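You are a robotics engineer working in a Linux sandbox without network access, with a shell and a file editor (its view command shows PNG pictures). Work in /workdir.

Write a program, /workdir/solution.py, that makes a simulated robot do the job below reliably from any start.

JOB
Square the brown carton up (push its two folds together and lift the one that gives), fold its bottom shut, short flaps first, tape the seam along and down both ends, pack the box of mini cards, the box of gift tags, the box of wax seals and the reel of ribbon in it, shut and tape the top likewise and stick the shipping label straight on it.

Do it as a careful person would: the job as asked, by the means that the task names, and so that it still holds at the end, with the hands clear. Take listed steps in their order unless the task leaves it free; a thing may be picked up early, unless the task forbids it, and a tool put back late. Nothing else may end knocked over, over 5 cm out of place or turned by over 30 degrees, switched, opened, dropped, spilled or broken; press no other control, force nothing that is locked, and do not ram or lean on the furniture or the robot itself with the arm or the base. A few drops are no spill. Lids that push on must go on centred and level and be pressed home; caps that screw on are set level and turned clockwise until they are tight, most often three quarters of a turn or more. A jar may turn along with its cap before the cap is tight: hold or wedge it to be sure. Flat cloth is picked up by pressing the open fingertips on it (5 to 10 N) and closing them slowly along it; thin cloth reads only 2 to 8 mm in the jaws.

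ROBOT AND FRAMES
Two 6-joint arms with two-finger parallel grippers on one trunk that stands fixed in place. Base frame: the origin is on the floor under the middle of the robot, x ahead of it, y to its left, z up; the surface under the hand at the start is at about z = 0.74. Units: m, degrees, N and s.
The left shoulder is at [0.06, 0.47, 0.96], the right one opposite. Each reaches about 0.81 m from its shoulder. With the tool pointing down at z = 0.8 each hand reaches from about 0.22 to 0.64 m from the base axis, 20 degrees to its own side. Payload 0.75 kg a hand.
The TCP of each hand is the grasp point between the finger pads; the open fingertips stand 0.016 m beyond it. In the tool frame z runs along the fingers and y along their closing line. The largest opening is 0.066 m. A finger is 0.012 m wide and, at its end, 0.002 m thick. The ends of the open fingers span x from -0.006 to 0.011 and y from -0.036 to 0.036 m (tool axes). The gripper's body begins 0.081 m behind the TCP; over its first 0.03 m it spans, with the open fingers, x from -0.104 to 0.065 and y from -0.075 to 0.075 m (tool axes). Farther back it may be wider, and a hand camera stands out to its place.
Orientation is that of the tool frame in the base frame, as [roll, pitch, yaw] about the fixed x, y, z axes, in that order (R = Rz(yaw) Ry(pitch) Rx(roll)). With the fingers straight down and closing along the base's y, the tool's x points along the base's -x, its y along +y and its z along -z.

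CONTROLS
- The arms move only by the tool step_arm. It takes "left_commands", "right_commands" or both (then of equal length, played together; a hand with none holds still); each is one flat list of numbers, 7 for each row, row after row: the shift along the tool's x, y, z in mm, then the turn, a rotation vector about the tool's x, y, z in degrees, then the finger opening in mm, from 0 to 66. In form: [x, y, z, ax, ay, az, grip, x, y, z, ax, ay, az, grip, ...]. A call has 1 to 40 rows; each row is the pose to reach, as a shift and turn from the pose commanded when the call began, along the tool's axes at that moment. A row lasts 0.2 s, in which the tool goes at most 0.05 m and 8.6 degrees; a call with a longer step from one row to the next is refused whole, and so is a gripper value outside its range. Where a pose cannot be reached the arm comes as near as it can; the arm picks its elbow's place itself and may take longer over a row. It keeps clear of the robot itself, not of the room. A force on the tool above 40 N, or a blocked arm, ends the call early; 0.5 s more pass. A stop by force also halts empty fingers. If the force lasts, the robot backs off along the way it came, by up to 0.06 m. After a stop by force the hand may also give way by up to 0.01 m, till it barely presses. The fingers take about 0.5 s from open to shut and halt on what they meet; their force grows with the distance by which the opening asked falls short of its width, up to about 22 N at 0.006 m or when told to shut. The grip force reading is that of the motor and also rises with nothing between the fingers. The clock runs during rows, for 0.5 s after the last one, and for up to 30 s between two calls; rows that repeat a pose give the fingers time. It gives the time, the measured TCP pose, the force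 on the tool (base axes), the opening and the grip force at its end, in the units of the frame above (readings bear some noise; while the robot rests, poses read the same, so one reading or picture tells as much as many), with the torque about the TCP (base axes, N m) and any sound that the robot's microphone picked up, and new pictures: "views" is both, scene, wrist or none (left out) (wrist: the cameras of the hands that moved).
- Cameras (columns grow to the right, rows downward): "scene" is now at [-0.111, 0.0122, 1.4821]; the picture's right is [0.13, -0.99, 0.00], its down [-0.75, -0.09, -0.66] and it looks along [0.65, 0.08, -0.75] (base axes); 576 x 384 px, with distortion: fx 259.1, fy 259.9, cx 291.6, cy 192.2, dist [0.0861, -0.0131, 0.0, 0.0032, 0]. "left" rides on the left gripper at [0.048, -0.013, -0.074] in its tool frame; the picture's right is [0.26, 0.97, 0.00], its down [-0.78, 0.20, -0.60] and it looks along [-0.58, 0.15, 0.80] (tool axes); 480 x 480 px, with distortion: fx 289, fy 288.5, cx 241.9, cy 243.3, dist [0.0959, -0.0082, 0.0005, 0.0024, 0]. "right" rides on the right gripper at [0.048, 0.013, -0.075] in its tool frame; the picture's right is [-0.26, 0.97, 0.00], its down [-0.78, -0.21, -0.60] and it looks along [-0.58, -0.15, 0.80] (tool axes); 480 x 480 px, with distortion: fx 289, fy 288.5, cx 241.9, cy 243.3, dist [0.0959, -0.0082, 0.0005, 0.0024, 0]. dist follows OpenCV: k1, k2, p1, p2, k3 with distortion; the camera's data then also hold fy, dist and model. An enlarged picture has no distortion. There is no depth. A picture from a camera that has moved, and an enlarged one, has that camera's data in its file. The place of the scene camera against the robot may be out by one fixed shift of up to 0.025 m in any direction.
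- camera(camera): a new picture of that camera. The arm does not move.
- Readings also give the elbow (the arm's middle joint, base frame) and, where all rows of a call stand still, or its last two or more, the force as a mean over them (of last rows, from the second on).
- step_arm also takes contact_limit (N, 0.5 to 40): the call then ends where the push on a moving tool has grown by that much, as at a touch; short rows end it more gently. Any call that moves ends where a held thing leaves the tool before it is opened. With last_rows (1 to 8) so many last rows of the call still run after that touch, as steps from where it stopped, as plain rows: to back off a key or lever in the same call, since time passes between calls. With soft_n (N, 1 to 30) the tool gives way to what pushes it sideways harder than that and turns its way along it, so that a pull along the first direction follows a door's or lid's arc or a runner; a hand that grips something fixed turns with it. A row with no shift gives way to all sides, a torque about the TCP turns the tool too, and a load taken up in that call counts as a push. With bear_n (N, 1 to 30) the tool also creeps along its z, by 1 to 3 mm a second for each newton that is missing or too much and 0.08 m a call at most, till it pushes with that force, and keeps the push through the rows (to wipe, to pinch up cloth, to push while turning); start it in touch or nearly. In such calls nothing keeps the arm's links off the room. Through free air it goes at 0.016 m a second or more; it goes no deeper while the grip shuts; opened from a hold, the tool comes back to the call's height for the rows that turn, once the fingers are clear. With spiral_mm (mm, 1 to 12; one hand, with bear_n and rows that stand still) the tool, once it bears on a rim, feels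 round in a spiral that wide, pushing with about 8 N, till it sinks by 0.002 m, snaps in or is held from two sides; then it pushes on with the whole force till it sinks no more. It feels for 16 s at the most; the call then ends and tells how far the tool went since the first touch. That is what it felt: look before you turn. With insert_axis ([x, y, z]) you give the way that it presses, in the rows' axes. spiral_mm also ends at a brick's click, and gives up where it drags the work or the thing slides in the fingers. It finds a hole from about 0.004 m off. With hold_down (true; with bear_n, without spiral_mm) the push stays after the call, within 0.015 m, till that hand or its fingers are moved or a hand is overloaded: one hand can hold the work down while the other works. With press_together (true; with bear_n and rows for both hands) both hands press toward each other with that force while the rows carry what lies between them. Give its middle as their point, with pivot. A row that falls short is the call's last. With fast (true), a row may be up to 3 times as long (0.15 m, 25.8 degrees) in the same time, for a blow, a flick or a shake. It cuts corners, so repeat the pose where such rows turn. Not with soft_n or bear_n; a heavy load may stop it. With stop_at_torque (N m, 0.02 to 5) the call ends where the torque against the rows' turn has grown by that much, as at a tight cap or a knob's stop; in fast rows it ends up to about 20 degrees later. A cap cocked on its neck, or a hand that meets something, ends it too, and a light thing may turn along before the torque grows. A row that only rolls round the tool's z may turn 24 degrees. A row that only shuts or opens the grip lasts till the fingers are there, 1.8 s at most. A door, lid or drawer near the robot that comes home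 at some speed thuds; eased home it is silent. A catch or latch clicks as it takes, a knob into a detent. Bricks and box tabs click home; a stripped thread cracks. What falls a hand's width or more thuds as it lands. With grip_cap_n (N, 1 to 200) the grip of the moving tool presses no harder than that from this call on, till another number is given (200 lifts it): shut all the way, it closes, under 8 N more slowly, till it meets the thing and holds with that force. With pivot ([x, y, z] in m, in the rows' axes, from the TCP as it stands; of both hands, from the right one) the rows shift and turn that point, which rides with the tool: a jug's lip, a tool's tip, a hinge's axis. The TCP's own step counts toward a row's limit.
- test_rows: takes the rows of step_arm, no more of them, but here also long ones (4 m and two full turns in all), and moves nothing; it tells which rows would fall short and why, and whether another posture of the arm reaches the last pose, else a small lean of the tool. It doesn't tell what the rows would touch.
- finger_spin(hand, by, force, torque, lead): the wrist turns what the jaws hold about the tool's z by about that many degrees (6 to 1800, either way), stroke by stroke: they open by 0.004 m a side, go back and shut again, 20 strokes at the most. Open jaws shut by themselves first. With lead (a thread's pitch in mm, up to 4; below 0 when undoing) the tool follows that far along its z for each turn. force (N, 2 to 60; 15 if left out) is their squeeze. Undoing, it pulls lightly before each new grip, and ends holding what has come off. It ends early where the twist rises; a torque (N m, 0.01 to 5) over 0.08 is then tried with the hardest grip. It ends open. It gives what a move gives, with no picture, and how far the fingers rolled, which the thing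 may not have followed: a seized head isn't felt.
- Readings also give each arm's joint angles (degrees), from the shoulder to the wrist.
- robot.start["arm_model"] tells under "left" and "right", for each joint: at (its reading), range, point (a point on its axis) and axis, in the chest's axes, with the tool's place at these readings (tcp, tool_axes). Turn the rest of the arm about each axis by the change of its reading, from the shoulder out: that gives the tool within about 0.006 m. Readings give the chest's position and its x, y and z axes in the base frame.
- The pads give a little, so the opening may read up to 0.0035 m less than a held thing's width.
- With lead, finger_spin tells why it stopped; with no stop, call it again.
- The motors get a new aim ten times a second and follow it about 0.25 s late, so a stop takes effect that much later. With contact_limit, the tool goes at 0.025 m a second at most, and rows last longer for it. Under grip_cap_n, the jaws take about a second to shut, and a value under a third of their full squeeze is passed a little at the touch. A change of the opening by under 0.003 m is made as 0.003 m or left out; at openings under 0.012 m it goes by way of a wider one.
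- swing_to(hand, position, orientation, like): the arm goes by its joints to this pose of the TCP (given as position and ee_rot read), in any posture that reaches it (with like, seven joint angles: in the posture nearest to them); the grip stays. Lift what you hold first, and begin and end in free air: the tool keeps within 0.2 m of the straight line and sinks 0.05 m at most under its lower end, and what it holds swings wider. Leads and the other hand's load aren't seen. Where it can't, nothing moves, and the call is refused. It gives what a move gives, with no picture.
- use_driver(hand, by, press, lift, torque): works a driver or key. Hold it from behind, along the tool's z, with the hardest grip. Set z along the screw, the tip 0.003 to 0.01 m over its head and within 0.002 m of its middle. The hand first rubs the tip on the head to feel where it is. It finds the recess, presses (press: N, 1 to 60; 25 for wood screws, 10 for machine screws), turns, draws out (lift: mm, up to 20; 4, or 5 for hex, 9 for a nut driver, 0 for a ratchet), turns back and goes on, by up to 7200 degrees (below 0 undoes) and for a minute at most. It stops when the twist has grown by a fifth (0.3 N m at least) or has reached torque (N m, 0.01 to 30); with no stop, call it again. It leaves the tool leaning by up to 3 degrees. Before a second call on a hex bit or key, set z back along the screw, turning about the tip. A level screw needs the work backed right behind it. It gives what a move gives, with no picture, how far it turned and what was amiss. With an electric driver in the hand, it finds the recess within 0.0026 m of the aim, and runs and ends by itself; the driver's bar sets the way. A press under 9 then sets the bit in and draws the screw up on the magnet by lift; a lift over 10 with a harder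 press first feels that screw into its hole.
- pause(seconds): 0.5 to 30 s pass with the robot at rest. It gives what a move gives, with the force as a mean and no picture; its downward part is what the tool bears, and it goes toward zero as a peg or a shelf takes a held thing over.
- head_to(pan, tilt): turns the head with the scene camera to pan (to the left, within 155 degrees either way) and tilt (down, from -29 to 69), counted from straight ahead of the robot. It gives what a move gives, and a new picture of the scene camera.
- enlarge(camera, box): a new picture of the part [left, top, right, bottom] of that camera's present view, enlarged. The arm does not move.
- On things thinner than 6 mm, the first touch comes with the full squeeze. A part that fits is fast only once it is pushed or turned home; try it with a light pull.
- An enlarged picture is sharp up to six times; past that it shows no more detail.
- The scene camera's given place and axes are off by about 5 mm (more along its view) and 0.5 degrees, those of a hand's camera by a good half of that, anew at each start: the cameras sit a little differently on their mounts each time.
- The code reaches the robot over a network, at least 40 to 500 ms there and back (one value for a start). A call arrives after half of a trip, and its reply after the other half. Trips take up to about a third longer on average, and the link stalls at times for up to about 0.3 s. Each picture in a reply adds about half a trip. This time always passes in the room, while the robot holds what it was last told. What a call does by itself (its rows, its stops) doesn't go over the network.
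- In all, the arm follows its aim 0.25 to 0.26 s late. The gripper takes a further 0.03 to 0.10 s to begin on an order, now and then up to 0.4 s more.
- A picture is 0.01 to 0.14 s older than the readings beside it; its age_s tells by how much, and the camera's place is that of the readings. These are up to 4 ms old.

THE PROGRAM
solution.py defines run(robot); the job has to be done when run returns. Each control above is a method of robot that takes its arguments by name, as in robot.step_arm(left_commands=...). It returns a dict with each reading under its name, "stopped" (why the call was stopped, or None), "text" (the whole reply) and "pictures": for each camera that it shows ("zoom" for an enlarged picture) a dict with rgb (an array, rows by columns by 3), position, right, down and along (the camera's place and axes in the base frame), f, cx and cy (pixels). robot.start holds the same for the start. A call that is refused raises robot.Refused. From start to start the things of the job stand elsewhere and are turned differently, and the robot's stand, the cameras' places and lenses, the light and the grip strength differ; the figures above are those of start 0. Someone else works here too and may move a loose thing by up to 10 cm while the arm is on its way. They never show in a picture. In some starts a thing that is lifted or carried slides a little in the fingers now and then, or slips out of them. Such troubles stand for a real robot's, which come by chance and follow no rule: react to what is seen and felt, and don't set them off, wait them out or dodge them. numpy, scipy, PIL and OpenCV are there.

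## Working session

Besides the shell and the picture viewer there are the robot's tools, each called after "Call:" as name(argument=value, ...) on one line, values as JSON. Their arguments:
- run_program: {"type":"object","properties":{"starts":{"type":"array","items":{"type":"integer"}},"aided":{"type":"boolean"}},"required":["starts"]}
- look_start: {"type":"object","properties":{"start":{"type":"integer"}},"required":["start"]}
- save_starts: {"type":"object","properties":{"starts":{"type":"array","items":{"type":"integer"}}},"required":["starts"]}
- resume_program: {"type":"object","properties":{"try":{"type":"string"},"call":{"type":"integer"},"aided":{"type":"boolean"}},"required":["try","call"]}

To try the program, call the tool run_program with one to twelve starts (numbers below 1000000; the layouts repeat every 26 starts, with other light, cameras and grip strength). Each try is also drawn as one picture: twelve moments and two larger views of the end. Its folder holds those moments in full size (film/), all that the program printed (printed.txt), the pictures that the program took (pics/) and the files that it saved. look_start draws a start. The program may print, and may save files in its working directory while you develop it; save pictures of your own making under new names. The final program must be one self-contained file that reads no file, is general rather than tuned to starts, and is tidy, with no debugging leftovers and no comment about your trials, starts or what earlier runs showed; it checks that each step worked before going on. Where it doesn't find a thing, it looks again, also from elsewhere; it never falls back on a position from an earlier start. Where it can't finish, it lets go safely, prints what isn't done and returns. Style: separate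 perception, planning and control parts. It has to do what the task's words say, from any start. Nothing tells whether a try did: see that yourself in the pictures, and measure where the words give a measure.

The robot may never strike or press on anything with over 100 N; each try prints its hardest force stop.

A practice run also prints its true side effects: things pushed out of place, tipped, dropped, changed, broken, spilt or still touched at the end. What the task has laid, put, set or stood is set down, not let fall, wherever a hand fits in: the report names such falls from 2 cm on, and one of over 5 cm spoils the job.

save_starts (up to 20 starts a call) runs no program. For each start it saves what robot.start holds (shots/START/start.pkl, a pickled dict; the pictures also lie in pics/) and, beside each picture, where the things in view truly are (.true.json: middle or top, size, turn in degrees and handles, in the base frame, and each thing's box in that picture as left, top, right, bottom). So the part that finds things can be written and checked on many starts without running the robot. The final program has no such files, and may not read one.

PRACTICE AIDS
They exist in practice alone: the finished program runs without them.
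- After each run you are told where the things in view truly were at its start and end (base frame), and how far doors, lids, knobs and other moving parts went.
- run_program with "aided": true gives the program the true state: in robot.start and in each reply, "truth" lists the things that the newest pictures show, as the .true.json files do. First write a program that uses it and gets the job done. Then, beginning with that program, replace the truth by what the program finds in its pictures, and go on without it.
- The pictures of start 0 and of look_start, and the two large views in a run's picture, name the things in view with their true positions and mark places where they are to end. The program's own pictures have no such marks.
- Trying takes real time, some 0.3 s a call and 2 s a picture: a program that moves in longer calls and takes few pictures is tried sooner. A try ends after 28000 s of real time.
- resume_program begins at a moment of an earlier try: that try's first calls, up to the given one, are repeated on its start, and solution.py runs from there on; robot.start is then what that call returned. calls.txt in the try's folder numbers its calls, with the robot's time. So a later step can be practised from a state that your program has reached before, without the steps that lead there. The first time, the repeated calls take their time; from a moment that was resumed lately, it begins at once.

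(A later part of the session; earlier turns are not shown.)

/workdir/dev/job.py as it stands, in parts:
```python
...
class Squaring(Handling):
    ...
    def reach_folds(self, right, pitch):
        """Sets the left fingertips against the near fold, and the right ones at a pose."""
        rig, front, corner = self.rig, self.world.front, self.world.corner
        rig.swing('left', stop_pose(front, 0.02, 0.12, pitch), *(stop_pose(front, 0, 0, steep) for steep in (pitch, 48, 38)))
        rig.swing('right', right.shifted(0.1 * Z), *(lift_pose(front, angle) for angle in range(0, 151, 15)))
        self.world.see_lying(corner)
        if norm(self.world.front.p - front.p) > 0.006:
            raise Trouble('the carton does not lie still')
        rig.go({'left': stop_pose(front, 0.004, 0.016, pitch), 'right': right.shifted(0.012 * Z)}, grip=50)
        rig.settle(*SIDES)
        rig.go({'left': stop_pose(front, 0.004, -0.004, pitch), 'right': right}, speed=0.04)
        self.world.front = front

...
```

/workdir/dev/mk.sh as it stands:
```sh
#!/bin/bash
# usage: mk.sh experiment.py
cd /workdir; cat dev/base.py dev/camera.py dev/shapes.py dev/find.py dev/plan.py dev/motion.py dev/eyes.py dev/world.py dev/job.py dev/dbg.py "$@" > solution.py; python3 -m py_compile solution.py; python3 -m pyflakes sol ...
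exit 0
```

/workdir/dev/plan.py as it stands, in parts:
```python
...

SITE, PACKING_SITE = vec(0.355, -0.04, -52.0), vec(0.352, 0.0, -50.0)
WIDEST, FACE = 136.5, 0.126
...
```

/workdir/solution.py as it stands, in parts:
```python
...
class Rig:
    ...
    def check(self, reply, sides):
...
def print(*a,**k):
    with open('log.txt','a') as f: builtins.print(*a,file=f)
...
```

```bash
    """The tape gun with its roller's axle at this place over the seam, and its handle leaning ahead.

    With bend it is turned further about its handle, which presses the roller ahead."""''')
sub(D+'plan.py',"return rim @ Pose(vec(along, across, up + CARD) - R @ ROLLER, R)","""return rim @ Pose(vec(along, across, up + CARD) - R @ ROLLER, R) @ Pose(np.zeros(3)).turned(Z, -bend, HANDLE)


def far_wall_view(rim):
    return camera_on('right', rim @ vec(LONG / 2 + CARD, 0, -0.04), pointing(58, yaw_of(rim) + 150), 0.2)""")
sub(D+'plan.py',"block(front @ Pose(-0.12 * X), 0.045, 0.25, 0.1)","block(front @ Pose(-0.125 * X), 0.06, 0.25, 0.1)")
sub(D+'find.py',"def find_gun(",'''def find_stuck_label(view, rim):
    """The score and the pose of the label on top of the shut carton."""
    return find_shape(view, rim.p[2] + CARD, lambda c: -card_like(c), oblong(0.1, 0.06), 0.004, yaw_of(rim) + np.arange(-24, 25, 4.0), rim.p)


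def tape_leg(view, rim, end):
    """How far the tape, which is of a warmer colour than the card, runs down the short wall at one end of the seam."""
    down, across = np.mgrid[0.008:0.09:0.002, -0.058:0.059:0.002]
    warm = view.sample(view.warm, view.project(rim @ np.dstack([0 * down + end * (LONG / 2 + CARD), across, -down])))
    taped = (warm > np.nanpercentile(warm, 30) + 0.25).sum(1) >= 14
    return 0.006 + 0.002 * np.argmin(np.append(taped, False))


def find_gun(''')
s=open(D+'find.py').read()
s=s[:s.index('def standing_carton')]+'''def rim_of(place, upright):
    """The frame of the upper rim of the carton, which stands on its shut bottom or else upside down on its open flaps."""
    return level(place[0], place[1], TABLE + DEEP + (CARD if upright else 0.0705), place[2])


def standing_carton(upright, x, y, yaw, corner, *flaps):
    """The standing carton, with the angles of its upper four flaps."""
    return Carton(rim_of((x, y, yaw), upright).shifted(-DEEP / 2 * Z), corner, [90 * upright] * 4, flaps)


'''
open(D+'find.py','w').write(s)
sub(D+'motion.py','''        arm = Arm(side, pose, None, posture(side, (pose,) + then)[1])
''','''        joints = np.clip(posture(side, (pose,) + then)[1], LIMITS[:, 0] + 8, LIMITS[:, 1] - 8)
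        pose = chain(side, joints)[2]
        arm = Arm(side, pose, None, joints)
''')
sub(D+'motion.py','''    def call(self, name''','''    def holds(self, side):
        return self.grip[side] == 0 and self.width(side) > 0.001

    def call(self, name''')
s=open(D+'motion.py').read().rstrip('\n')+'''

    def park(self, *sides):
        for s in sides or SIDES:
            if norm(self.goal(s).p - parked(s).p) > 0.01:
                self.swing(s, parked(s))

    def withdraw(self):
        """Sets down what the hands hold, and takes them up and out of the way."""
        for s in SIDES:
            if self.holds(s):
                with contextlib.suppress(Trouble):
                    self.go({s: self.goal(s).shifted((TABLE + 0.01 - self.tip(s)[2]) * Z)}, speed=0.025, contact_limit=14)
                with contextlib.suppress(Trouble):
                    self.jaws(s, 1000 * self.width(s) + 12)
        for s in SIDES[::-1]:
            clear = backed(self.goal(s), 0.03)
            with contextlib.suppress(Trouble):
                if clear.p[2] < 1.0:
                    self.go({s: [clear, raised(s, clear, 1.04)]}, speed=0.1)
            with contextlib.suppress(Trouble):
                self.park(s)


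'''
open(D+'motion.py','w').write(s)
# debug helpers
sub(D+'dbg.py',"def note(J,tag,x,share):","def where():\n    import sys; return [f'{f.name}:{f.lineno}' for f in traceback.extract_tb(sys.exc_info()[2])][1:4]\ndef note(J,tag,x,share,more=''):")
sub(D+'dbg.py',"round(share,2),'TRUE'","round(share,2),more or '','TRUE'")
sub(D+'dbg.py',"g=DRig(robot); g.job=Job(g)","g=DRig(robot); g.job=World(g)")
sub(D+'dbg.py',"""def tape_note(J,tag,s=0.0,radius=0.19):
    g=J.rig; T=g.pose('right'); G0=T@J.grip.inv();""","""def tape_note(S,tag,s=0.0,radius=0.19):
    J=S.world; g=J.rig; T=g.pose('right'); G0=T@S.grip.inv();""")
sub(D+'dbg.py',"print(o,g.heard[-40:]); g.heard=''","print(o)")
sub(D+'dbg.py',"""    steps=J.steps(); names=[n for n,_ in steps]
    for name,step in steps[""","""    names='calibrate square short tape turn pack short2 tape2 label'.split(); steps=[(n,s.run) for n,(_,s) in zip(names,stages(J))]
    for name,step in steps[""")
sub(D+'dbg.py',"if (extra and name!='enlarge') or","extra=[l for l in extra if 'rip' not in l or 'snap' in l]\n        if (extra and name!='enlarge') or")
sub(D+'dbg.py',"print(traceback.format_exc()[-900:])","import sys; print('FAILED',repr(sys.exc_info()[1])[:200],[f'{f.name}:{f.lineno}' for f in traceback.extract_tb(sys.exc_info()[2])][2:]); g.withdraw()")
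sub(D+'mk.sh',"dev/eyes.py dev/job.py","dev/eyes.py dev/world.py dev/job.py")
sub(D+'tools.py',"'eyes','job'","'eyes','world','job'")
E
cat exp/w.py; dev/mk.sh exp/w.py; cat > /tmp/t.py <<'E'
exec(open('/workdir/dev/tools.py').read())
R=state(87,221,9)['job']['rim']
print(tape_leg(load(87,221,9),R,-1),tape_leg(load(87,219,9),R,1))
for yaw in (-44,-52):
  rim=rim_of((0.36,-0.04,yaw),False)
  for up in (False,True):
    rim=rim_of((0.36,-0.04*(not up),yaw),up)
    for psi in (36,43,52):
        print(yaw,up,psi,[round(slack('right',gun_pose(rim,-0.104,h,0,0,-2,0,b)@grip_on_gun(psi))) for h in (-0.056,-0.012) for b in (0,8,12,16,20)])
E
python3 /tmp/t.py; ls runs/082*/pic | tail -3
```

```text
run=experiment(whole)
0.006 0.058
-44 False 36 [51, 48, 47, 45, 44, 49, 46, 44, 41, 34]
-44 False 43 [54, 52, 51, 50, 48, 54, 51, 50, 49, 47]
-44 False 52 [58, 56, 55, 54, 53, 58, 56, 55, 54, 53]
-44 True 36 [42, 39, 37, 36, 34, 42, 39, 37, 35, 32]
-44 True 43 [45, 43, 41, 40, 38, 46, 43, 42, 40, 39]
-44 True 52 [48, 46, 45, 43, 42, 49, 47, 46, 45, 44]
-52 False 36 [45, 41, 39, 34, 25, 31, 9, -1, -10, -19]
-52 False 43 [48, 45, 44, 42, 40, 47, 43, 42, 33, 25]
-52 False 52 [52, 49, 48, 47, 45, 52, 49, 48, 46, 45]
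-52 True 36 [36, 31, 29, 20, 9, 33, 8, -4, -15, -25]
-52 True 43 [39, 36, 34, 32, 30, 39, 35, 33, 28, 18]
-52 True 52 [42, 39, 38, 36, 35, 43, 40, 39, 37, 36]
502_zoom.png
505_zoom.png
508_zoom.png
```

```bash
cd /workdir && sed -i 's/vec(0.355, -0.04, -52.0)/vec(0.355, -0.04, -51.0)/' dev/plan.py && sed -i 's/front.p - front.p) > 0.006/front.p - front.p) > 0.008/' dev/job.py && dev/mk.sh exp/w.py
python3 - <<'E'
import ast,builtins,sys
src=open('/workdir/solution.py').read(); t=ast.parse(src)
names={n.id for n in ast.walk(t) if isinstance(n,ast.Name) and isinstance(n.ctx,ast.Store)}|{n.name for n in ast.walk(t) if isinstance(n,(ast.FunctionDef,ast.ClassDef))}|{a.arg for n in ast.walk(t) if isinstance(n,ast.arguments) for a in n.args+n.kwonlyargs+[x for x in (n.vararg,n.kwarg) if x]}|{(a.asname or a.name).split('.')[0] for n in ast.walk(t) if isinstance(n,(ast.Import,ast.ImportFrom)) for a in n.names}|{n.name for n in ast.walk(t) if isinstance(n,ast.ExceptHandler)}|set(dir(builtins))
print({n.id for n in ast.walk(t) if isinstance(n,ast.Name)}-names)
attrs={n.attr for n in ast.walk(t) if isinstance(n,ast.Attribute) and isinstance(n.ctx,ast.Store)}|names
print({n.attr for n in ast.walk(t) if isinstance(n,ast.Attribute) and ((isinstance(n.value,ast.Name) and n.value.id in('self','rig','world')) or (isinstance(n.value,ast.Attribute) and n.value.attr in ('rig','world','eyes')))}-attrs)
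E
```

```text
set()
{'__dict__'}
```

Call:
run_program(starts=[26,27,28,29,30,31,33,35], aided=true)

```text
start 26: the program ran to its end; ended at 1012 s after 550 calls; force stops 0; side effects: none; picture: runs/088_start26/film.png
truly, at the start (base frame, m): brown carton middle [0.319, -0.035, 0.741], turned -62.0 degrees; box of mini cards middle [0.415, 0.158, 0.757], turned 94.0 degrees; brown carton inside top [0.279, -0.056, 0.813], turned -62.0 degrees; box of gift tags middle [0.315, 0.252, 0.754], turned 62.0 degrees; box of wax seals middle [0.575, 0.158, 0.755], turned -81.0 degrees; reel of ribbon middle [0.528, -0.03, 0.754], turned -16.0 degrees; shipping label middle [0.631, -0.293, 0.815], turned -82.0 degrees; brown carton back wall middle [0.384, -0.159, 0.75], turned to 178.0 degrees (shut 90.0, open 0.0); brown carton back bottom flap middle [0.308, -0.199, 0.75], turned to 0.0 degrees (shut 90.0, open 0.0); brown carton left wall middle [0.305, -0.008, 0.747], turned to 2.0 degrees (shut 90.0, open 0.0); brown carton front bottom flap middle [0.243, -0.075, 0.741], turned to 0.0 degrees (shut 90.0, open 0.0); brown carton back top flap middle [0.459, -0.119, 0.75], turned to 0.0 degrees (shut 90.0, open 0.0); brown carton left bottom flap middle [0.232, -0.046, 0.747], turned to 0.0 degrees (shut 90.0, open 0.0); brown carton front top flap middle [0.394, 0.005, 0.741], turned to 0.0 degrees (shut 90.0, open 0.0); brown carton left top flap middle [0.377, 0.03, 0.747], turned to 0.0 degrees (shut 90.0, open 0.0); label feeder middle [0.663, -0.289, 0.777], turned -82.0 degrees
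truly, at the end (base frame, m): brown carton middle [0.305, -0.086, 0.86], turned -49.0 degrees; box of mini cards middle [0.276, 0.421, 0.757], turned -90.0 degrees; brown carton inside top [0.359, -0.039, 0.905], turned -49.0 degrees; box of gift tags middle [0.315, 0.252, 0.754], turned 62.0 degrees; box of wax seals middle [0.575, 0.158, 0.755], turned -81.0 degrees; reel of ribbon middle [0.488, -0.3, 0.754], turned -106.0 degrees; shipping label middle [0.631, -0.293, 0.815], turned -82.0 degrees; brown carton front bottom flap middle [0.332, -0.063, 0.91], turned to 90.3 degrees (shut 90.0, open 0.0); blue tape gun middle [0.459, -0.473, 0.769], turned 9.0 degrees; pack of tissue paper middle [0.485, 0.4, 0.748], turned 2.0 degrees
truly, parts that move: brown carton back wall turns from 90 (shut) to 0 (open) degrees: 178 at the start, 45 to 178 on the way, 92.6 at the end; brown carton back bottom flap turns from 90 (shut) to 0 (open) degrees: 0 at the start, -9.7 to 90.4 on the way, 90.4 at the end; brown carton left wall turns from 90 (shut) to 0 (open) degrees: 2 at the start, 2 to 135 on the way, 87.4 at the end; brown carton front bottom flap turns from 90 (shut) to 0 (open) degrees: 0 at the start, 0 to 90.5 on the way, 90.3 at the end; brown carton back top flap turns from 90 (shut) to 0 (open) degrees: 0 at the start, 0 to 4.4 on the way, 1.3 at the end; brown carton left bottom flap turns from 90 (shut) to 0 (open) degrees: 0 at the start, 0 to 163.6 on the way, 92.9 at the end; brown carton front top flap turns from 90 (shut) to 0 (open) degrees: 0 at the start, -0.9 to 1.7 on the way, -0.2 at the end; brown carton left top flap turns from 90 (shut) to 0 (open) degrees: 0 at the start, 0 to 0 on the way, 0 at the end

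start 27: the program ran to its end; ended at 467 s after 232 calls; force stops 0; side effects: none; picture: runs/088_start27/film.png
truly, at the start (base frame, m): brown carton middle [0.387, -0.173, 0.741], turned -99.0 degrees; box of mini cards middle [0.333, 0.106, 0.757], turned -104.0 degrees; brown carton inside top [0.343, -0.166, 0.813], turned -99.0 degrees; box of gift tags middle [0.486, 0.184, 0.754], turned 73.0 degrees; box of wax seals middle [0.543, 0.058, 0.755], turned 40.0 degrees; reel of ribbon middle [0.389, 0.003, 0.754], turned 98.0 degrees; shipping label middle [0.75, -0.328, 0.815], turned -80.0 degrees; brown carton back wall middle [0.366, -0.311, 0.75], turned to 178.0 degrees (shut 90.0, open 0.0); brown carton back bottom flap middle [0.281, -0.298, 0.75], turned to 0.0 degrees (shut 90.0, open 0.0); brown carton left wall middle [0.391, -0.143, 0.747], turned to 2.0 degrees (shut 90.0, open 0.0); brown carton front bottom flap middle [0.302, -0.16, 0.741], turned to 0.0 degrees (shut 90.0, open 0.0); brown carton left bottom flap middle [0.31, -0.131, 0.747], turned to 0.0 degrees (shut 90.0, open 0.0); brown carton back top flap middle [0.45, -0.324, 0.75], turned to 0.0 degrees (shut 90.0, open 0.0); brown carton front top flap middle [0.471, -0.186, 0.741], turned to 0.0 degrees (shut 90.0, open 0.0); brown carton left top flap middle [0.472, -0.156, 0.747], turned to 0.0 degrees (shut 90.0, open 0.0); blue tape gun middle [0.433, -0.503, 0.769], turned 9.0 degrees
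truly, at the end (base frame, m): brown carton middle [0.282, -0.058, 0.86], turned -52.0 degrees; box of mini cards middle [0.299, 0.392, 0.757], turned -1.0 degrees; brown carton inside top [0.339, -0.014, 0.905], turned -52.0 degrees; box of gift tags middle [0.486, 0.184, 0.754], turned 73.0 degrees; box of wax seals middle [0.58, 0.187, 0.755], turned 40.0 degrees; reel of ribbon middle [0.284, 0.301, 0.754], turned -171.0 degrees; shipping label middle [0.75, -0.328, 0.815], turned -80.0 degrees; brown carton front bottom flap middle [0.282, -0.057, 0.946], turned to 0.8 degrees (shut 90.0, open 0.0); blue tape gun middle [0.433, -0.503, 0.769], turned 9.0 degrees; brown carton right bottom flap middle [0.386, -0.075, 0.932], turned to 44.6 degrees (shut 90.0, open 0.0); brown carton left wall middle [0.277, 0.066, 0.86], turned to 89.0 degrees (shut 90.0, open 0.0); brown carton right wall middle [0.401, -0.095, 0.86], turned to 89.0 degrees (shut 90.0, open 0.0); brown carton left bottom flap middle [0.298, 0.037, 0.903], turned to 97.0 degrees (shut 90.0, open 0.0); brown carton back bottom flap middle [0.396, 0.028, 0.946], turned to 0.5 degrees (shut 90.0, open 0.0)
truly, parts that move: brown carton back wall turns from 90 (shut) to 0 (open) degrees: 178 at the start, 45 to 178 on the way, 91 at the end; brown carton back bottom flap turns from 90 (shut) to 0 (open) degrees: 0 at the start, -8.5 to 0.5 on the way, 0.5 at the end; brown carton left wall turns from 90 (shut) to 0 (open) degrees: 2 at the start, 2 to 135 on the way, 89 at the end; brown carton front bottom flap turns from 90 (shut) to 0 (open) degrees: 0 at the start, 0 to 0.9 on the way, 0.8 at the end; brown carton left bottom flap turns from 90 (shut) to 0 (open) degrees: 0 at the start, 0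 to 163.7 on the way, 97 at the end; brown carton back top flap turns from 90 (shut) to 0 (open) degrees: 0 at the start, 0 to 0.5 on the way, 0.3 at the end; brown carton front top flap turns from 90 (shut) to 0 (open) degrees: 0 at the start, 0 to 1.4 on the way, 1 at the end; brown carton left top flap turns from 90 (shut) to 0 (open) degrees: 0 at the start, 0 to 0 on the way, -0 at the end

start 28: the program ran to its end; ended at 991 s after 503 calls; force stops 0; side effects: none; picture: runs/088_start28/film.png
truly, at the start (base frame, m): brown carton middle [0.431, -0.012, 0.741], turned -78.0 degrees; box of mini cards middle [0.506, 0.183, 0.757], turned 76.0 degrees; brown carton inside top [0.387, -0.021, 0.813], turned -78.0 degrees; box of gift tags middle [0.63, 0.075, 0.754], turned 83.0 degrees; box of wax seals middle [0.334, 0.332, 0.755], turned 154.0 degrees; reel of ribbon middle [0.564, 0.314, 0.754], turned -2.0 degrees; shipping label middle [0.73, -0.284, 0.815], turned -64.0 degrees; brown carton back bottom flap middle [0.377, -0.167, 0.75], turned to 0.0 degrees (shut 90.0, open 0.0); brown carton front bottom flap middle [0.347, -0.03, 0.741], turned to 0.0 degrees (shut 90.0, open 0.0); brown carton left bottom flap middle [0.344, 0.0, 0.747], turned to 0.0 degrees (shut 90.0, open 0.0); brown carton back wall middle [0.461, -0.148, 0.75], turned to 178.0 degrees (shut 90.0, open 0.0); brown carton left wall middle [0.424, 0.018, 0.747], turned to 2.0 degrees (shut 90.0, open 0.0); brown carton back top flap middle [0.544, -0.13, 0.75], turned to 0.0 degrees (shut 90.0, open 0.0); brown carton front top flap middle [0.514, 0.007, 0.741], turned to 0.0 degrees (shut 90.0, open 0.0); brown carton left top flap middle [0.504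, 0.035, 0.747], turned to 0.0 degrees (shut 90.0, open 0.0); blue tape gun middle [0.466, -0.328, 0.769], turned 13.0 degrees
truly, at the end (base frame, m): brown carton middle [0.303, -0.075, 0.86], turned -51.0 degrees; box of mini cards middle [0.302, 0.446, 0.757], turned 180.0 degrees; brown carton inside top [0.358, -0.03, 0.905], turned -51.0 degrees; box of gift tags middle [0.582, 0.155, 0.754], turned 83.0 degrees; box of wax seals middle [0.334, 0.332, 0.755], turned 154.0 degrees; reel of ribbon middle [0.564, 0.314, 0.754], turned -2.0 degrees; shipping label middle [0.73, -0.284, 0.815], turned -64.0 degrees; blue tape gun middle [0.462, -0.335, 0.769], turned 16.0 degrees; brown carton right bottom flap middle [0.403, -0.083, 0.906], turned to 90.9 degrees (shut 90.0, open 0.0); brown carton front bottom flap middle [0.33, -0.053, 0.91], turned to 90.2 degrees (shut 90.0, open 0.0); brown carton right wall middle [0.424, -0.112, 0.86], turned to 87.2 degrees (shut 90.0, open 0.0); brown carton left wall middle [0.296, 0.046, 0.86], turned to 87.2 degrees (shut 90.0, open 0.0); brown carton left bottom flap middle [0.317, 0.018, 0.907], turned to 90.3 degrees (shut 90.0, open 0.0); pack of tissue paper middle [0.535, 0.45, 0.748], turned 2.0 degrees
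truly, parts that move: brown carton back bottom flap turns from 90 (shut) to 0 (open) degrees: 0 at the start, -8.8 to 90.4 on the way, 90.4 at the end; brown carton front bottom flap turns from 90 (shut) to 0 (open) degrees: 0 at the start, 0 to 90.4 on the way, 90.2 at the end; brown carton left bottom flap turns from 90 (shut) to 0 (open) degrees: 0 at the start, 0 to 162 on the way, 90.3 at the end; brown carton back wall turns from 90 (shut) to 0 (open) degrees: 178 at the start, 45 to 178 on the way, 92.8 at the end; brown carton left wall turns from 90 (shut) to 0 (open) degrees: 2 at the start, 2 to 135 on the way, 87.2 at the end; brown carton back top flap turns from 90 (shut) to 0 (open) degrees: 0 at the start, -1.5 to 2.7 on the way, 2 at the end; brown carton front top flap turns from 90 (shut) to 0 (open) degrees: 0 at the start, -0.9 to 4 on the way, -0.9 at the end; brown carton left top flap turns from 90 (shut) to 0 (open) degrees: 0 at the start, 0 to 0 on the way, -0 at the end

start 29: the program ran to its end; ended at 998 s after 511 calls; force stops 0; side effects: none; picture: runs/088_start29/film.png
truly, at the start (base frame, m): brown carton middle [0.387, -0.062, 0.741], turned -58.0 degrees; box of mini cards middle [0.629, -0.114, 0.757], turned -97.0 degrees; brown carton inside top [0.349, -0.086, 0.813], turned -58.0 degrees; box of gift tags middle [0.316, 0.132, 0.754], turned -93.0 degrees; box of wax seals middle [0.459, 0.201, 0.755], turned -14.0 degrees; reel of ribbon middle [0.507, 0.106, 0.754], turned 3.0 degrees; shipping label middle [0.685, -0.349, 0.815], turned -103.0 degrees; brown carton back bottom flap middle [0.389, -0.226, 0.75], turned to 0.0 degrees (shut 90.0, open 0.0); brown carton back wall middle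 [0.462, -0.18, 0.75], turned to 178.0 degrees (shut 90.0, open 0.0); brown carton left top flap middle [0.44, 0.007, 0.747], turned to 0.0 degrees (shut 90.0, open 0.0); brown carton front top flap middle [0.459, -0.016, 0.741], turned to 0.0 degrees (shut 90.0, open 0.0); brown carton left wall middle [0.371, -0.037, 0.747], turned to 2.0 degrees (shut 90.0, open 0.0); brown carton back top flap middle [0.534, -0.135, 0.75], turned to 0.0 degrees (shut 90.0, open 0.0); brown carton front bottom flap middle [0.315, -0.108, 0.741], turned to 0.0 degrees (shut 90.0, open 0.0); brown carton left bottom flap middle [0.302, -0.08, 0.747], turned to 0.0 degrees (shut 90.0, open 0.0); pack of tissue paper middle [0.535, 0.35, 0.748], turned 2.0 degrees
truly, at the end (base frame, m): brown carton middle [0.306, -0.086, 0.86], turned -47.0 degrees; box of mini cards middle [0.614, -0.049, 0.757], turned -97.0 degrees; brown carton inside top [0.358, -0.037, 0.905], turned -47.0 degrees; box of gift tags middle [0.309, 0.407, 0.754], turned 0.0 degrees; box of wax seals middle [0.459, 0.201, 0.755], turned -14.0 degrees; reel of ribbon middle [0.292, 0.317, 0.754], turned -87.0 degrees; shipping label middle [0.685, -0.349, 0.815], turned -103.0 degrees; brown carton front bottom flap middle [0.332, -0.062, 0.91], turned to 90.3 degrees (shut 90.0, open 0.0); brown carton right bottom flap middle [0.407, -0.086, 0.906], turned to 91.6 degrees (shut 90.0, open 0.0); brown carton right wall middle [0.43, -0.113, 0.86], turned to 87.2 degrees (shut 90.0, open 0.0); blue tape gun middle [0.509, -0.52, 0.769], turned 0.0 degrees
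truly, parts that move: brown carton back bottom flap turns from 90 (shut) to 0 (open) degrees: 0 at the start, -9.7 to 90.4 on the way, 90.4 at the end; brown carton back wall turns from 90 (shut) to 0 (open) degrees: 178 at the start, 45 to 178 on the way, 92.8 at the end; brown carton left top flap turns from 90 (shut) to 0 (open) degrees: 0 at the start, 0 to 0.5 on the way, 0.3 at the end; brown carton front top flap turns from 90 (shut) to 0 (open) degrees: 0 at the start, -1 to 3.7 on the way, -1 at the end; brown carton left wall turns from 90 (shut) to 0 (open) degrees: 2 at the start, 2 to 135 on the way, 87.2 at the end; brown carton back top flap turns from 90 (shut) to 0 (open) degrees: 0 at the start, -1.4 to 3.4 on the way, 1.5 at the end; brown carton front bottom flap turns from 90 (shut) to 0 (open) degrees: 0 at the start, 0 to 90.4 on the way, 90.3 at the end; brown carton left bottom flap turns from 90 (shut) to 0 (open) degrees: 0 at the start, 0 to 160.4 on the way, 91.9 at the end

start 30: the program ran to its end; ended at 268 s after 149 calls; force stops 0; side effects: none; picture: runs/088_start30/film.png
truly, at the start (base frame, m): brown carton middle [0.36, -0.062, 0.741], turned -78.0 degrees; box of mini cards middle [0.35, 0.123, 0.757], turned -110.0 degrees; brown carton inside top [0.317, -0.072, 0.813], turned -78.0 degrees; box of gift tags middle [0.534, 0.011, 0.754], turned -109.0 degrees; box of wax seals middle [0.41, 0.258, 0.755], turned -22.0 degrees; reel of ribbon middle [0.468, 0.152, 0.754], turned 36.0 degrees; shipping label middle [0.605, -0.26, 0.815], turned -87.0 degrees; brown carton back wall middle [0.39, -0.199, 0.75], turned to 178.0 degrees (shut 90.0, open 0.0); brown carton back bottom flap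 middle [0.307, -0.217, 0.75], turned to 0.0 degrees (shut 90.0, open 0.0); brown carton back top flap middle [0.474, -0.18, 0.75], turned to 0.0 degrees (shut 90.0, open 0.0); brown carton front bottom flap middle [0.277, -0.081, 0.741], turned to 0.0 degrees (shut 90.0, open 0.0); brown carton left wall middle [0.354, -0.033, 0.747], turned to 2.0 degrees (shut 90.0, open 0.0); brown carton left bottom flap middle [0.273, -0.051, 0.747], turned to 0.0 degrees (shut 90.0, open 0.0); brown carton front top flap middle [0.443, -0.044, 0.741], turned to 0.0 degrees (shut 90.0, open 0.0); brown carton left top flap middle [0.434, -0.015, 0.747], turned to 0.0 degrees (shut 90.0, open 0.0); label feeder middle [0.638, -0.258, 0.777], turned -87.0 degrees
truly, at the end (base frame, m): brown carton middle [0.372, -0.053, 0.741], turned -81.0 degrees; box of mini cards middle [0.296, 0.419, 0.757], turned 90.0 degrees; brown carton inside top [0.328, -0.06, 0.813], turned -81.0 degrees; box of gift tags middle [0.58, 0.188, 0.754], turned -110.0 degrees; box of wax seals middle [0.41, 0.258, 0.755], turned -22.0 degrees; reel of ribbon middle [0.468, 0.152, 0.754], turned 36.0 degrees; shipping label middle [0.605, -0.26, 0.815], turned -87.0 degrees; brown carton right bottom flap middle [0.312, -0.19, 0.808], turned to -0.0 degrees (shut 90.0, open 0.0); brown carton back bottom flap middle [0.296, -0.115, 0.875], turned to 1.0 degrees (shut 90.0, open 0.0); brown carton right wall middle [0.393, -0.177, 0.808], turned to 69.7 degrees (shut 90.0, open 0.0); brown carton back wall middle [0.38, -0.101, 0.876], turned to 110.3 degrees (shut 90.0, open 0.0); blue tape gun middle [0.514, -0.463, 0.769], turned 1.0 degrees; brown carton right top flap middle [0.474, -0.163, 0.808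], turned to -0.0 degrees (shut 90.0, open 0.0); pack of tissue paper middle [0.535, 0.4, 0.748], turned 2.0 degrees
truly, parts that move: brown carton back wall turns from 90 (shut) to 0 (open) degrees: 178 at the start, 45 to 178 on the way, 110.3 at the end; brown carton back bottom flap turns from 90 (shut) to 0 (open) degrees: 0 at the start, 0 to 4.8 on the way, 1 at the end; brown carton back top flap turns from 90 (shut) to 0 (open) degrees: 0 at the start, 0 to 0 on the way, 0 at the end; brown carton front bottom flap turns from 90 (shut) to 0 (open) degrees: 0 at the start, 0 to 0.2 on the way, 0.2 at the end; brown carton left wall turns from 90 (shut) to 0 (open) degrees: 2 at the start, 2 to 135 on the way, 69.7 at the end; brown carton left bottom flap turns from 90 (shut) to 0 (open) degrees: 0 at the start, 0 to 0.2 on the way, 0.2 at the end; brown carton front top flap turns from 90 (shut) to 0 (open) degrees: 0 at the start, 0 to 0 on the way, 0 at the end; brown carton left top flap turns from 90 (shut) to 0 (open) degrees: 0 at the start, 0 to 0 on the way, 0 at the end

start 31: the program ran to its end; ended at 884 s after 488 calls; force stops 0; side effects: none; picture: runs/088_start31/film.png
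truly, at the start (base frame, m): brown carton middle [0.365, -0.058, 0.741], turned -94.0 degrees; box of mini cards middle [0.387, 0.144, 0.757], turned -2.0 degrees; brown carton inside top [0.32, -0.055, 0.813], turned -94.0 degrees; box of gift tags middle [0.351, 0.258, 0.754], turned 112.0 degrees; box of wax seals middle [0.589, 0.007, 0.755], turned -1.0 degrees; reel of ribbon middle [0.567, 0.216, 0.754], turned 12.0 degrees; shipping label middle [0.636, -0.347, 0.815], turned -68.0 degrees; brown carton front bottom flap middle [0.28, -0.052, 0.741], turned to 0.0 degrees (shut 90.0, open 0.0); brown carton left bottom flap middle [0.285, -0.023, 0.747], turned to 0.0 degrees (shut 90.0, open 0.0); brown carton back bottom flap middle [0.271, -0.192, 0.75], turned to 0.0 degrees (shut 90.0, open 0.0); brown carton left wall middle [0.367, -0.028, 0.747], turned to 2.0 degrees (shut 90.0, open 0.0); brown carton back wall middle [0.356, -0.197, 0.75], turned to 178.0 degrees (shut 90.0, open 0.0); brown carton left top flap middle [0.449, -0.033, 0.747], turned to 0.0 degrees (shut 90.0, open 0.0); brown carton front top flap middle [0.45, -0.063, 0.741], turned to 0.0 degrees (shut 90.0, open 0.0); brown carton back top flap middle [0.441, -0.203, 0.75], turned to 0.0 degrees (shut 90.0, open 0.0)
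truly, at the end (base frame, m): brown carton middle [0.303, -0.083, 0.86], turned -49.0 degrees; box of mini cards middle [0.284, 0.418, 0.757], turned -90.0 degrees; brown carton inside top [0.357, -0.036, 0.905], turned -49.0 degrees; box of gift tags middle [0.354, 0.277, 0.754], turned 112.0 degrees; box of wax seals middle [0.624, 0.139, 0.755], turned -1.0 degrees; reel of ribbon middle [0.569, 0.226, 0.754], turned 13.0 degrees; shipping label middle [0.636, -0.347, 0.815], turned -68.0 degrees; blue tape gun middle [0.402, -0.41, 0.769], turned 3.0 degrees; brown carton front bottom flap middle [0.33, -0.06, 0.91], turned to 90.2 degrees (shut 90.0, open 0.0); pack of tissue paper middle [0.485, 0.4, 0.748], turned 2.0 degrees; brown carton left wall middle [0.293, 0.038, 0.86], turned to 87.2 degrees (shut 90.0, open 0.0)
truly, parts that move: brown carton front bottom flap turns from 90 (shut) to 0 (open) degrees: 0 at the start, 0 to 90.4 on the way, 90.2 at the end; brown carton left bottom flap turns from 90 (shut) to 0 (open) degrees: 0 at the start, 0 to 159.8 on the way, 90.1 at the end; brown carton back bottom flap turns from 90 (shut) to 0 (open) degrees: 0 at the start, -9.2 to 90.4 on the way, 90.3 at the end; brown carton left wall turns from 90 (shut) to 0 (open) degrees: 2 at the start, 2 to 135 on the way, 87.2 at the end; brown carton back wall turns from 90 (shut) to 0 (open) degrees: 178 at the start, 45 to 178 on the way, 92.8 at the end; brown carton left top flap turns from 90 (shut) to 0 (open) degrees: 0 at the start, 0 to 0.5 on the way, 0.3 at the end; brown carton front top flap turns from 90 (shut) to 0 (open) degrees: 0 at the start, -1 to 3.5 on the way, -1 at the end; brown carton back top flap turns from 90 (shut) to 0 (open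) degrees: 0 at the start, -0.5 to 3.1 on the way, 1.7 at the end

start 33: the program ran to its end; ended at 449 s after 211 calls; force stops 0; side effects: none; picture: runs/088_start33/film.png
truly, at the start (base frame, m): brown carton middle [0.356, 0.004, 0.741], turned -72.0 degrees; box of mini cards middle [0.376, 0.352, 0.757], turned -80.0 degrees; brown carton inside top [0.314, -0.01, 0.813], turned -72.0 degrees; box of gift tags middle [0.461, 0.293, 0.754], turned -86.0 degrees; box of wax seals middle [0.586, 0.317, 0.755], turned 143.0 degrees; reel of ribbon middle [0.383, 0.209, 0.754], turned 164.0 degrees; shipping label middle [0.673, -0.206, 0.815], turned -83.0 degrees; brown carton front bottom flap middle [0.275, -0.023, 0.741], turned to 0.0 degrees (shut 90.0, open 0.0); brown carton left bottom flap middle [0.269, 0.007, 0.747], turned to 0.0 degrees (shut 90.0, open 0.0); brown carton back bottom flap middle [0.319, -0.155, 0.75], turned to 0.0 degrees (shut 90.0, open 0.0); brown carton left wall middle [0.346, 0.033, 0.747], turned to 2.0 degrees (shut 90.0, open 0.0); brown carton back wall middle [0.4, -0.128, 0.75], turned to 178.0 degrees (shut 90.0, open 0.0); brown carton front top flap middle [0.437, 0.031, 0.741], turned to 0.0 degrees (shut 90.0, open 0.0); brown carton left top flap middle [0.424, 0.059, 0.747], turned to 0.0 degrees (shut 90.0, open 0.0); brown carton back top flap middle [0.481, -0.101, 0.75], turned to 0.0 degrees (shut 90.0, open 0.0); blue tape gun middle [0.414, -0.318, 0.769], turned 2.0 degrees
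truly, at the end (base frame, m): brown carton middle [0.316, 0.013, 0.741], turned -93.0 degrees; box of mini cards middle [0.376, 0.352, 0.757], turned -80.0 degrees; box of gift tags middle [0.271, 0.421, 0.754], turned -89.0 degrees; box of wax seals middle [0.586, 0.317, 0.755], turned 143.0 degrees; reel of ribbon middle [0.272, 0.313, 0.754], turned 74.0 degrees; shipping label middle [0.673, -0.206, 0.815], turned -83.0 degrees; blue tape gun middle [0.414, -0.318, 0.769], turned 2.0 degrees; brown carton left bottom flap middle [0.239, 0.115, 0.813], turned to 0.9 degrees (shut 90.0, open 0.0); pack of backing boards middle [0.45, -0.545, 0.749], turned -2.0 degrees; brown carton left wall middle [0.321, 0.112, 0.813], turned to 87.5 degrees (shut 90.0, open 0.0); pack of tissue paper middle [0.485, 0.5, 0.748], turned 2.0 degrees; brown carton right bottom flap middle [0.229, -0.087, 0.813], turned to 0.0 degrees (shut 90.0, open 0.0); brown carton right wall middle [0.311, -0.091, 0.813], turned to 87.5 degrees (shut 90.0, open 0.0)
truly, parts that move: brown carton front bottom flap turns from 90 (shut) to 0 (open) degrees: 0 at the start, 0 to 0.1 on the way, 0.1 at the end; brown carton left bottom flap turns from 90 (shut) to 0 (open) degrees: 0 at the start, 0 to 0.9 on the way, 0.9 at the end; brown carton back bottom flap turns from 90 (shut) to 0 (open) degrees: 0 at the start, -9 to 6.1 on the way, 0.2 at the end; brown carton left wall turns from 90 (shut) to 0 (open) degrees: 2 at the start, 2 to 135 on the way, 87.5 at the end; brown carton back wall turns from 90 (shut) to 0 (open) degrees: 178 at the start, 45 to 178 on the way, 89.2 at the end; brown carton front top flap turns from 90 (shut) to 0 (open) degrees: 0 at the start, 0 to 0.2 on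 the way, 0.2 at the end; brown carton left top flap turns from 90 (shut) to 0 (open) degrees: 0 at the start, 0 to 0 on the way, -0 at the end; brown carton back top flap turns from 90 (shut) to 0 (open) degrees: 0 at the start, 0 to 0 on the way, 0 at the end

start 35: the program ran to its end; ended at 1076 s after 597 calls; force stops 5, the hardest at 41 N; side effects: none; picture: runs/088_start35/film.png
truly, at the start (base frame, m): brown carton middle [0.472, 0.007, 0.741], turned -80.0 degrees; box of mini cards middle [0.378, 0.234, 0.757], turned -88.0 degrees; brown carton inside top [0.428, 0.0, 0.813], turned -80.0 degrees; box of gift tags middle [0.469, 0.346, 0.754], turned -128.0 degrees; box of wax seals middle [0.37, 0.419, 0.755], turned 40.0 degrees; reel of ribbon middle [0.664, 0.202, 0.754], turned 37.0 degrees; shipping label middle [0.69, -0.204, 0.815], turned -83.0 degrees; brown carton back bottom flap middle [0.412, -0.145, 0.75], turned to 0.0 degrees (shut 90.0, open 0.0); brown carton front bottom flap middle [0.388, -0.007, 0.741], turned to 0.0 degrees (shut 90.0, open 0.0); brown carton left bottom flap middle [0.386, 0.023, 0.747], turned to 0.0 degrees (shut 90.0, open 0.0); brown carton back wall middle [0.496, -0.13, 0.75], turned to 178.0 degrees (shut 90.0, open 0.0); brown carton left wall middle [0.466, 0.037, 0.747], turned to 2.0 degrees (shut 90.0, open 0.0); brown carton back top flap middle [0.58, -0.115, 0.75], turned to 0.0 degrees (shut 90.0, open 0.0); brown carton front top flap middle [0.556, 0.022, 0.741], turned to 0.0 degrees (shut 90.0, open 0.0); brown carton left top flap middle [0.547, 0.051, 0.747], turned to 0.0 degrees (shut 90.0, open 0.0); blue tape gun middle [0.491, -0.357, 0.769], turned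 5.0 degrees
truly, at the end (base frame, m): brown carton middle [0.315, -0.083, 0.86], turned -49.0 degrees; box of mini cards middle [0.378, 0.234, 0.757], turned -88.0 degrees; brown carton inside top [0.369, -0.036, 0.905], turned -49.0 degrees; box of gift tags middle [0.469, 0.346, 0.754], turned -128.0 degrees; box of wax seals middle [0.37, 0.419, 0.755], turned 40.0 degrees; reel of ribbon middle [0.664, 0.202, 0.754], turned 37.0 degrees; shipping label middle [0.69, -0.204, 0.815], turned -83.0 degrees; brown carton front bottom flap middle [0.342, -0.06, 0.91], turned to 90.3 degrees (shut 90.0, open 0.0); blue tape gun middle [0.486, -0.363, 0.769], turned 8.0 degrees
truly, parts that move: brown carton back bottom flap turns from 90 (shut) to 0 (open) degrees: 0 at the start, -10.4 to 90.5 on the way, 90.4 at the end; brown carton front bottom flap turns from 90 (shut) to 0 (open) degrees: 0 at the start, 0 to 90.6 on the way, 90.3 at the end; brown carton left bottom flap turns from 90 (shut) to 0 (open) degrees: 0 at the start, 0 to 158.9 on the way, 90.3 at the end; brown carton back wall turns from 90 (shut) to 0 (open) degrees: 178 at the start, 45 to 178 on the way, 91.8 at the end; brown carton left wall turns from 90 (shut) to 0 (open) degrees: 2 at the start, 2 to 135 on the way, 88.2 at the end; brown carton back top flap turns from 90 (shut) to 0 (open) degrees: 0 at the start, -1.1 to 3.9 on the way, 2 at the end; brown carton front top flap turns from 90 (shut) to 0 (open) degrees: 0 at the start, -0.9 to 2.7 on the way, -0.6 at the end; brown carton left top flap turns from 90 (shut) to 0 (open) degrees: 0 at the start, 0 to 0 on the way, 0 at the end
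```

```bash
cd /workdir; for s in 26 28 29 31 35; do echo "== $s"; grep -E "TROUBLE|FAILED|legs|in [0-9]+ kin|stopped=s|REFUSED|!!|reach" runs/088_start$s/log.txt | sed -E 's/kin roller//; s/carton .* TRUE//; s/stopped=stopped in//' | cut -c1-170 | head -16; done
```

```text
== 26
#156 TROUBLE the fold does not rise ['square:1513', 'lift_fold:1462']
  #243 step_arm  row 2 (left hand): the held thing left the tool; the commanded pose is now the  []
#301 in 8  [-99.8, -4.3, -46.2] w 0.0223 F [10.0, -17.0, -15.0]  roller [-110.8, 1.2, -51.0] beta -1.2 side 1.0 turn 0.3
#336 legs [6.0, 58.0]
#336 TROUBLE the tape does not run down both ends ['seal:1743']
#373 in 8  [-98.9, -3.7, -48.2] w 0.0223 F [10.0, -17.0, -13.0]  roller [-111.7, -3.4, -56.7] beta -0.4 side -0.0 turn 0.5
#407 legs [6.0, 58.0]
#407 TROUBLE the tape does not run down both ends ['seal:1743']
#447 in 8  [-96.8, -5.2, -47.3] w 0.0226 F [10.0, -18.0, -15.0]  roller [-112.5, -4.2, -53.7] beta -0.4 side -0.0 turn 0.6
#480 legs [6.0, 58.0]
#480 TROUBLE the tape does not run down both ends ['seal:1743']
#517 in 8  [-99.0, -5.0, -46.9] w 0.0223 F [8.0, -14.0, -11.0]  roller [-111.0, -5.8, -51.5] beta -1.7 side 0.0 turn -2.4
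#550 legs [6.0, 58.0]
FAILED Trouble('the tape does not run down both ends') ['run:1746', 'persist:1308', 'seal:1743']
== 28
  #202 step_arm  row 2 (right hand): the held thing left the tool; the commanded pose is now the []
  !! #244 right beyond reach by 0.008
#248 in 8  [-97.4, -3.5, -43.6] w 0.0223 F [11.0, -15.0, -14.0]  roller [-112.0, -3.8, -52.0] beta -1.1 side 0.0 turn -2.7
#281 legs [6.0, 58.0]
#281 TROUBLE the tape does not run down both ends ['seal:1743']
  !! #316 right beyond reach by 0.008
#321 in 8  [-93.5, -5.9, -43.6] w 0.0228 F [10.0, -17.0, -12.0]  roller [-111.9, -4.3, -53.2] beta -0.9 side -0.0 turn 0.1
#354 legs [6.0, 58.0]
#354 TROUBLE the tape does not run down both ends ['seal:1743']
  !! #393 right beyond reach by 0.007
#398 in 8  [-96.7, -5.5, -45.6] w 0.0223 F [11.0, -16.0, -13.0]  roller [-110.7, -7.8, -54.1] beta -2.0 side 0.0 turn -3.3
#431 legs [6.0, 58.0]
#431 TROUBLE the tape does not run down both ends ['seal:1743']
  !! #466 right beyond reach by 0.010
#470 in 8  [-96.3, -2.5, -43.6] w 0.0226 F [10.0, -14.0, -13.0]  roller [-110.7, 2.6, -52.0] beta -1.1 side 1.0 turn 2.6
#503 legs [6.0, 58.0]
== 29
  #206 step_arm  row 2 (left hand): the held thing left the tool; the commanded pose is now the  []
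  #218 step_arm  row 2 (right hand): the held thing left the tool; the commanded pose is now the []
#262 in 8  [-95.9, -4.7, -46.1] w 0.0229 F [11.0, -17.0, -14.0]  roller [-110.5, -0.3, -50.4] beta 0.4 side -0.0 turn -1.5
#295 legs [6.0, 58.0]
#295 TROUBLE the tape does not run down both ends ['seal:1743']
#334 in 8  [-96.0, -7.8, -46.4] w 0.0229 F [11.0, -17.0, -13.0]  roller [-109.9, -2.4, -51.0] beta -0.0 side -0.0 turn 0.3
#369 legs [6.0, 56.0]
#369 TROUBLE the tape does not run down both ends ['seal:1743']
#407 in 8  [-94.3, -3.6, -47.0] w 0.0229 F [11.0, -18.0, -13.0]  roller [-111.6, 4.7, -51.5] beta 0.6 side 1.0 turn -1.0
#441 legs [6.0, 58.0]
#441 TROUBLE the tape does not run down both ends ['seal:1743']
#478 in 8  [-96.0, -2.4, -44.1] w 0.0229 F [11.0, -17.0, -13.0]  roller [-110.1, 6.2, -49.0] beta 0.0 side 1.0 turn 0.9
#511 legs [6.0, 58.0]
FAILED Trouble('the tape does not run down both ends') ['run:1746', 'persist:1308', 'seal:1743']
== 31
  #198 step_arm  row 2 (right hand): the held thing left the tool; the commanded pose is now the []
  !! #239 right beyond reach by 0.011
#243 in 8  [-96.7, -3.8, -45.7] w 0.0226 F [13.0, -19.0, -15.0]  roller [-111.2, 3.9, -51.1] beta 0.1 side -0.0 turn -1.3
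#276 legs [6.0, 58.0]
#276 TROUBLE the tape does not run down both ends ['seal:1743']
#314 in 8  [-98.0, -5.9, -48.2] w 0.0225 F [12.0, -17.0, -13.0]  roller [-109.9, -0.3, -51.9] beta -1.2 side -0.0 turn -0.4
#348 legs [6.0, 58.0]
#348 TROUBLE the tape does not run down both ends ['seal:1743']
#386 in 8  [-94.3, -3.9, -47.7] w 0.0228 F [11.0, -18.0, -14.0]  roller [-110.8, 4.4, -53.0] beta -0.0 side -0.0 turn 2.3
#420 legs [6.0, 56.0]
#420 TROUBLE the tape does not run down both ends ['seal:1743']
  !! #451 right beyond reach by 0.008
#454 in 8  [-95.4, -3.0, -49.8] w 0.0226 F [10.0, -18.0, -14.0]  roller [-111.8, 1.7, -55.1] beta 0.1 side -0.0 turn -1.3
#488 legs [6.0, 56.0]
FAILED Trouble('the tape does not run down both ends') ['run:1746', 'persist:1308', 'seal:1743']
== 35
  #99 step_arm  row 1 (right hand): the force on the tool passed its limit at 40 N (the reading []
#99 TROUBLE an arm was stopped: stopped in row 1 (right hand): the force on the tool passed its limit at 40 N (the readings are from after the stop) ['square:1514', 'rais
  #131 step_arm  row 2 (right hand): the force on the tool passed its limit at 40 N (the reading []
#131 TROUBLE an arm was stopped: stopped in row 2 (right hand): the force on the tool passed its limit at 40 N (the readings are from after the stop) ['square:1522', 'ben
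  #159 step_arm  row 2 (right hand): the force on the tool passed its limit at 41 N (the reading []
#159 TROUBLE an arm was stopped: stopped in row 2 (right hand): the force on the tool passed its limit at 41 N (the readings are from after the stop) ['square:1522', 'ben
  #186 step_arm  row 2 (right hand): the force on the tool passed its limit at 40 N (the reading []
#186 TROUBLE an arm was stopped: stopped in row 2 (right hand): the force on the tool passed its limit at 40 N (the readings are from after the stop) ['square:1522', 'ben
  #216 step_arm  row 2 (right hand): the force on the tool passed its limit at 40 N (the reading []
#216 TROUBLE an arm was stopped: stopped in row 2 (right hand): the force on the tool passed its limit at 40 N (the readings are from after the stop) ['square:1522', 'ben
  #290 step_arm  row 2 (left hand): the held thing left the tool; the commanded pose is now the  []
#345 in 8  [-98.9, -4.2, -46.2] w 0.0223 F [3.0, -9.0, -7.0]  roller [-112.2, -4.0, -52.7] beta -0.4 side 0.0 turn -1.7
#379 legs [6.0, 58.0]
#379 TROUBLE the tape does not run down both ends ['seal:1743']
#417 in 8  [-94.7, -1.6, -46.8] w 0.0226 F [7.0, -14.0, -10.0]  roller [-110.9, -1.2, -53.0] beta -0.0 side -0.0 turn 0.4
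#452 legs [6.0, 58.0]
```

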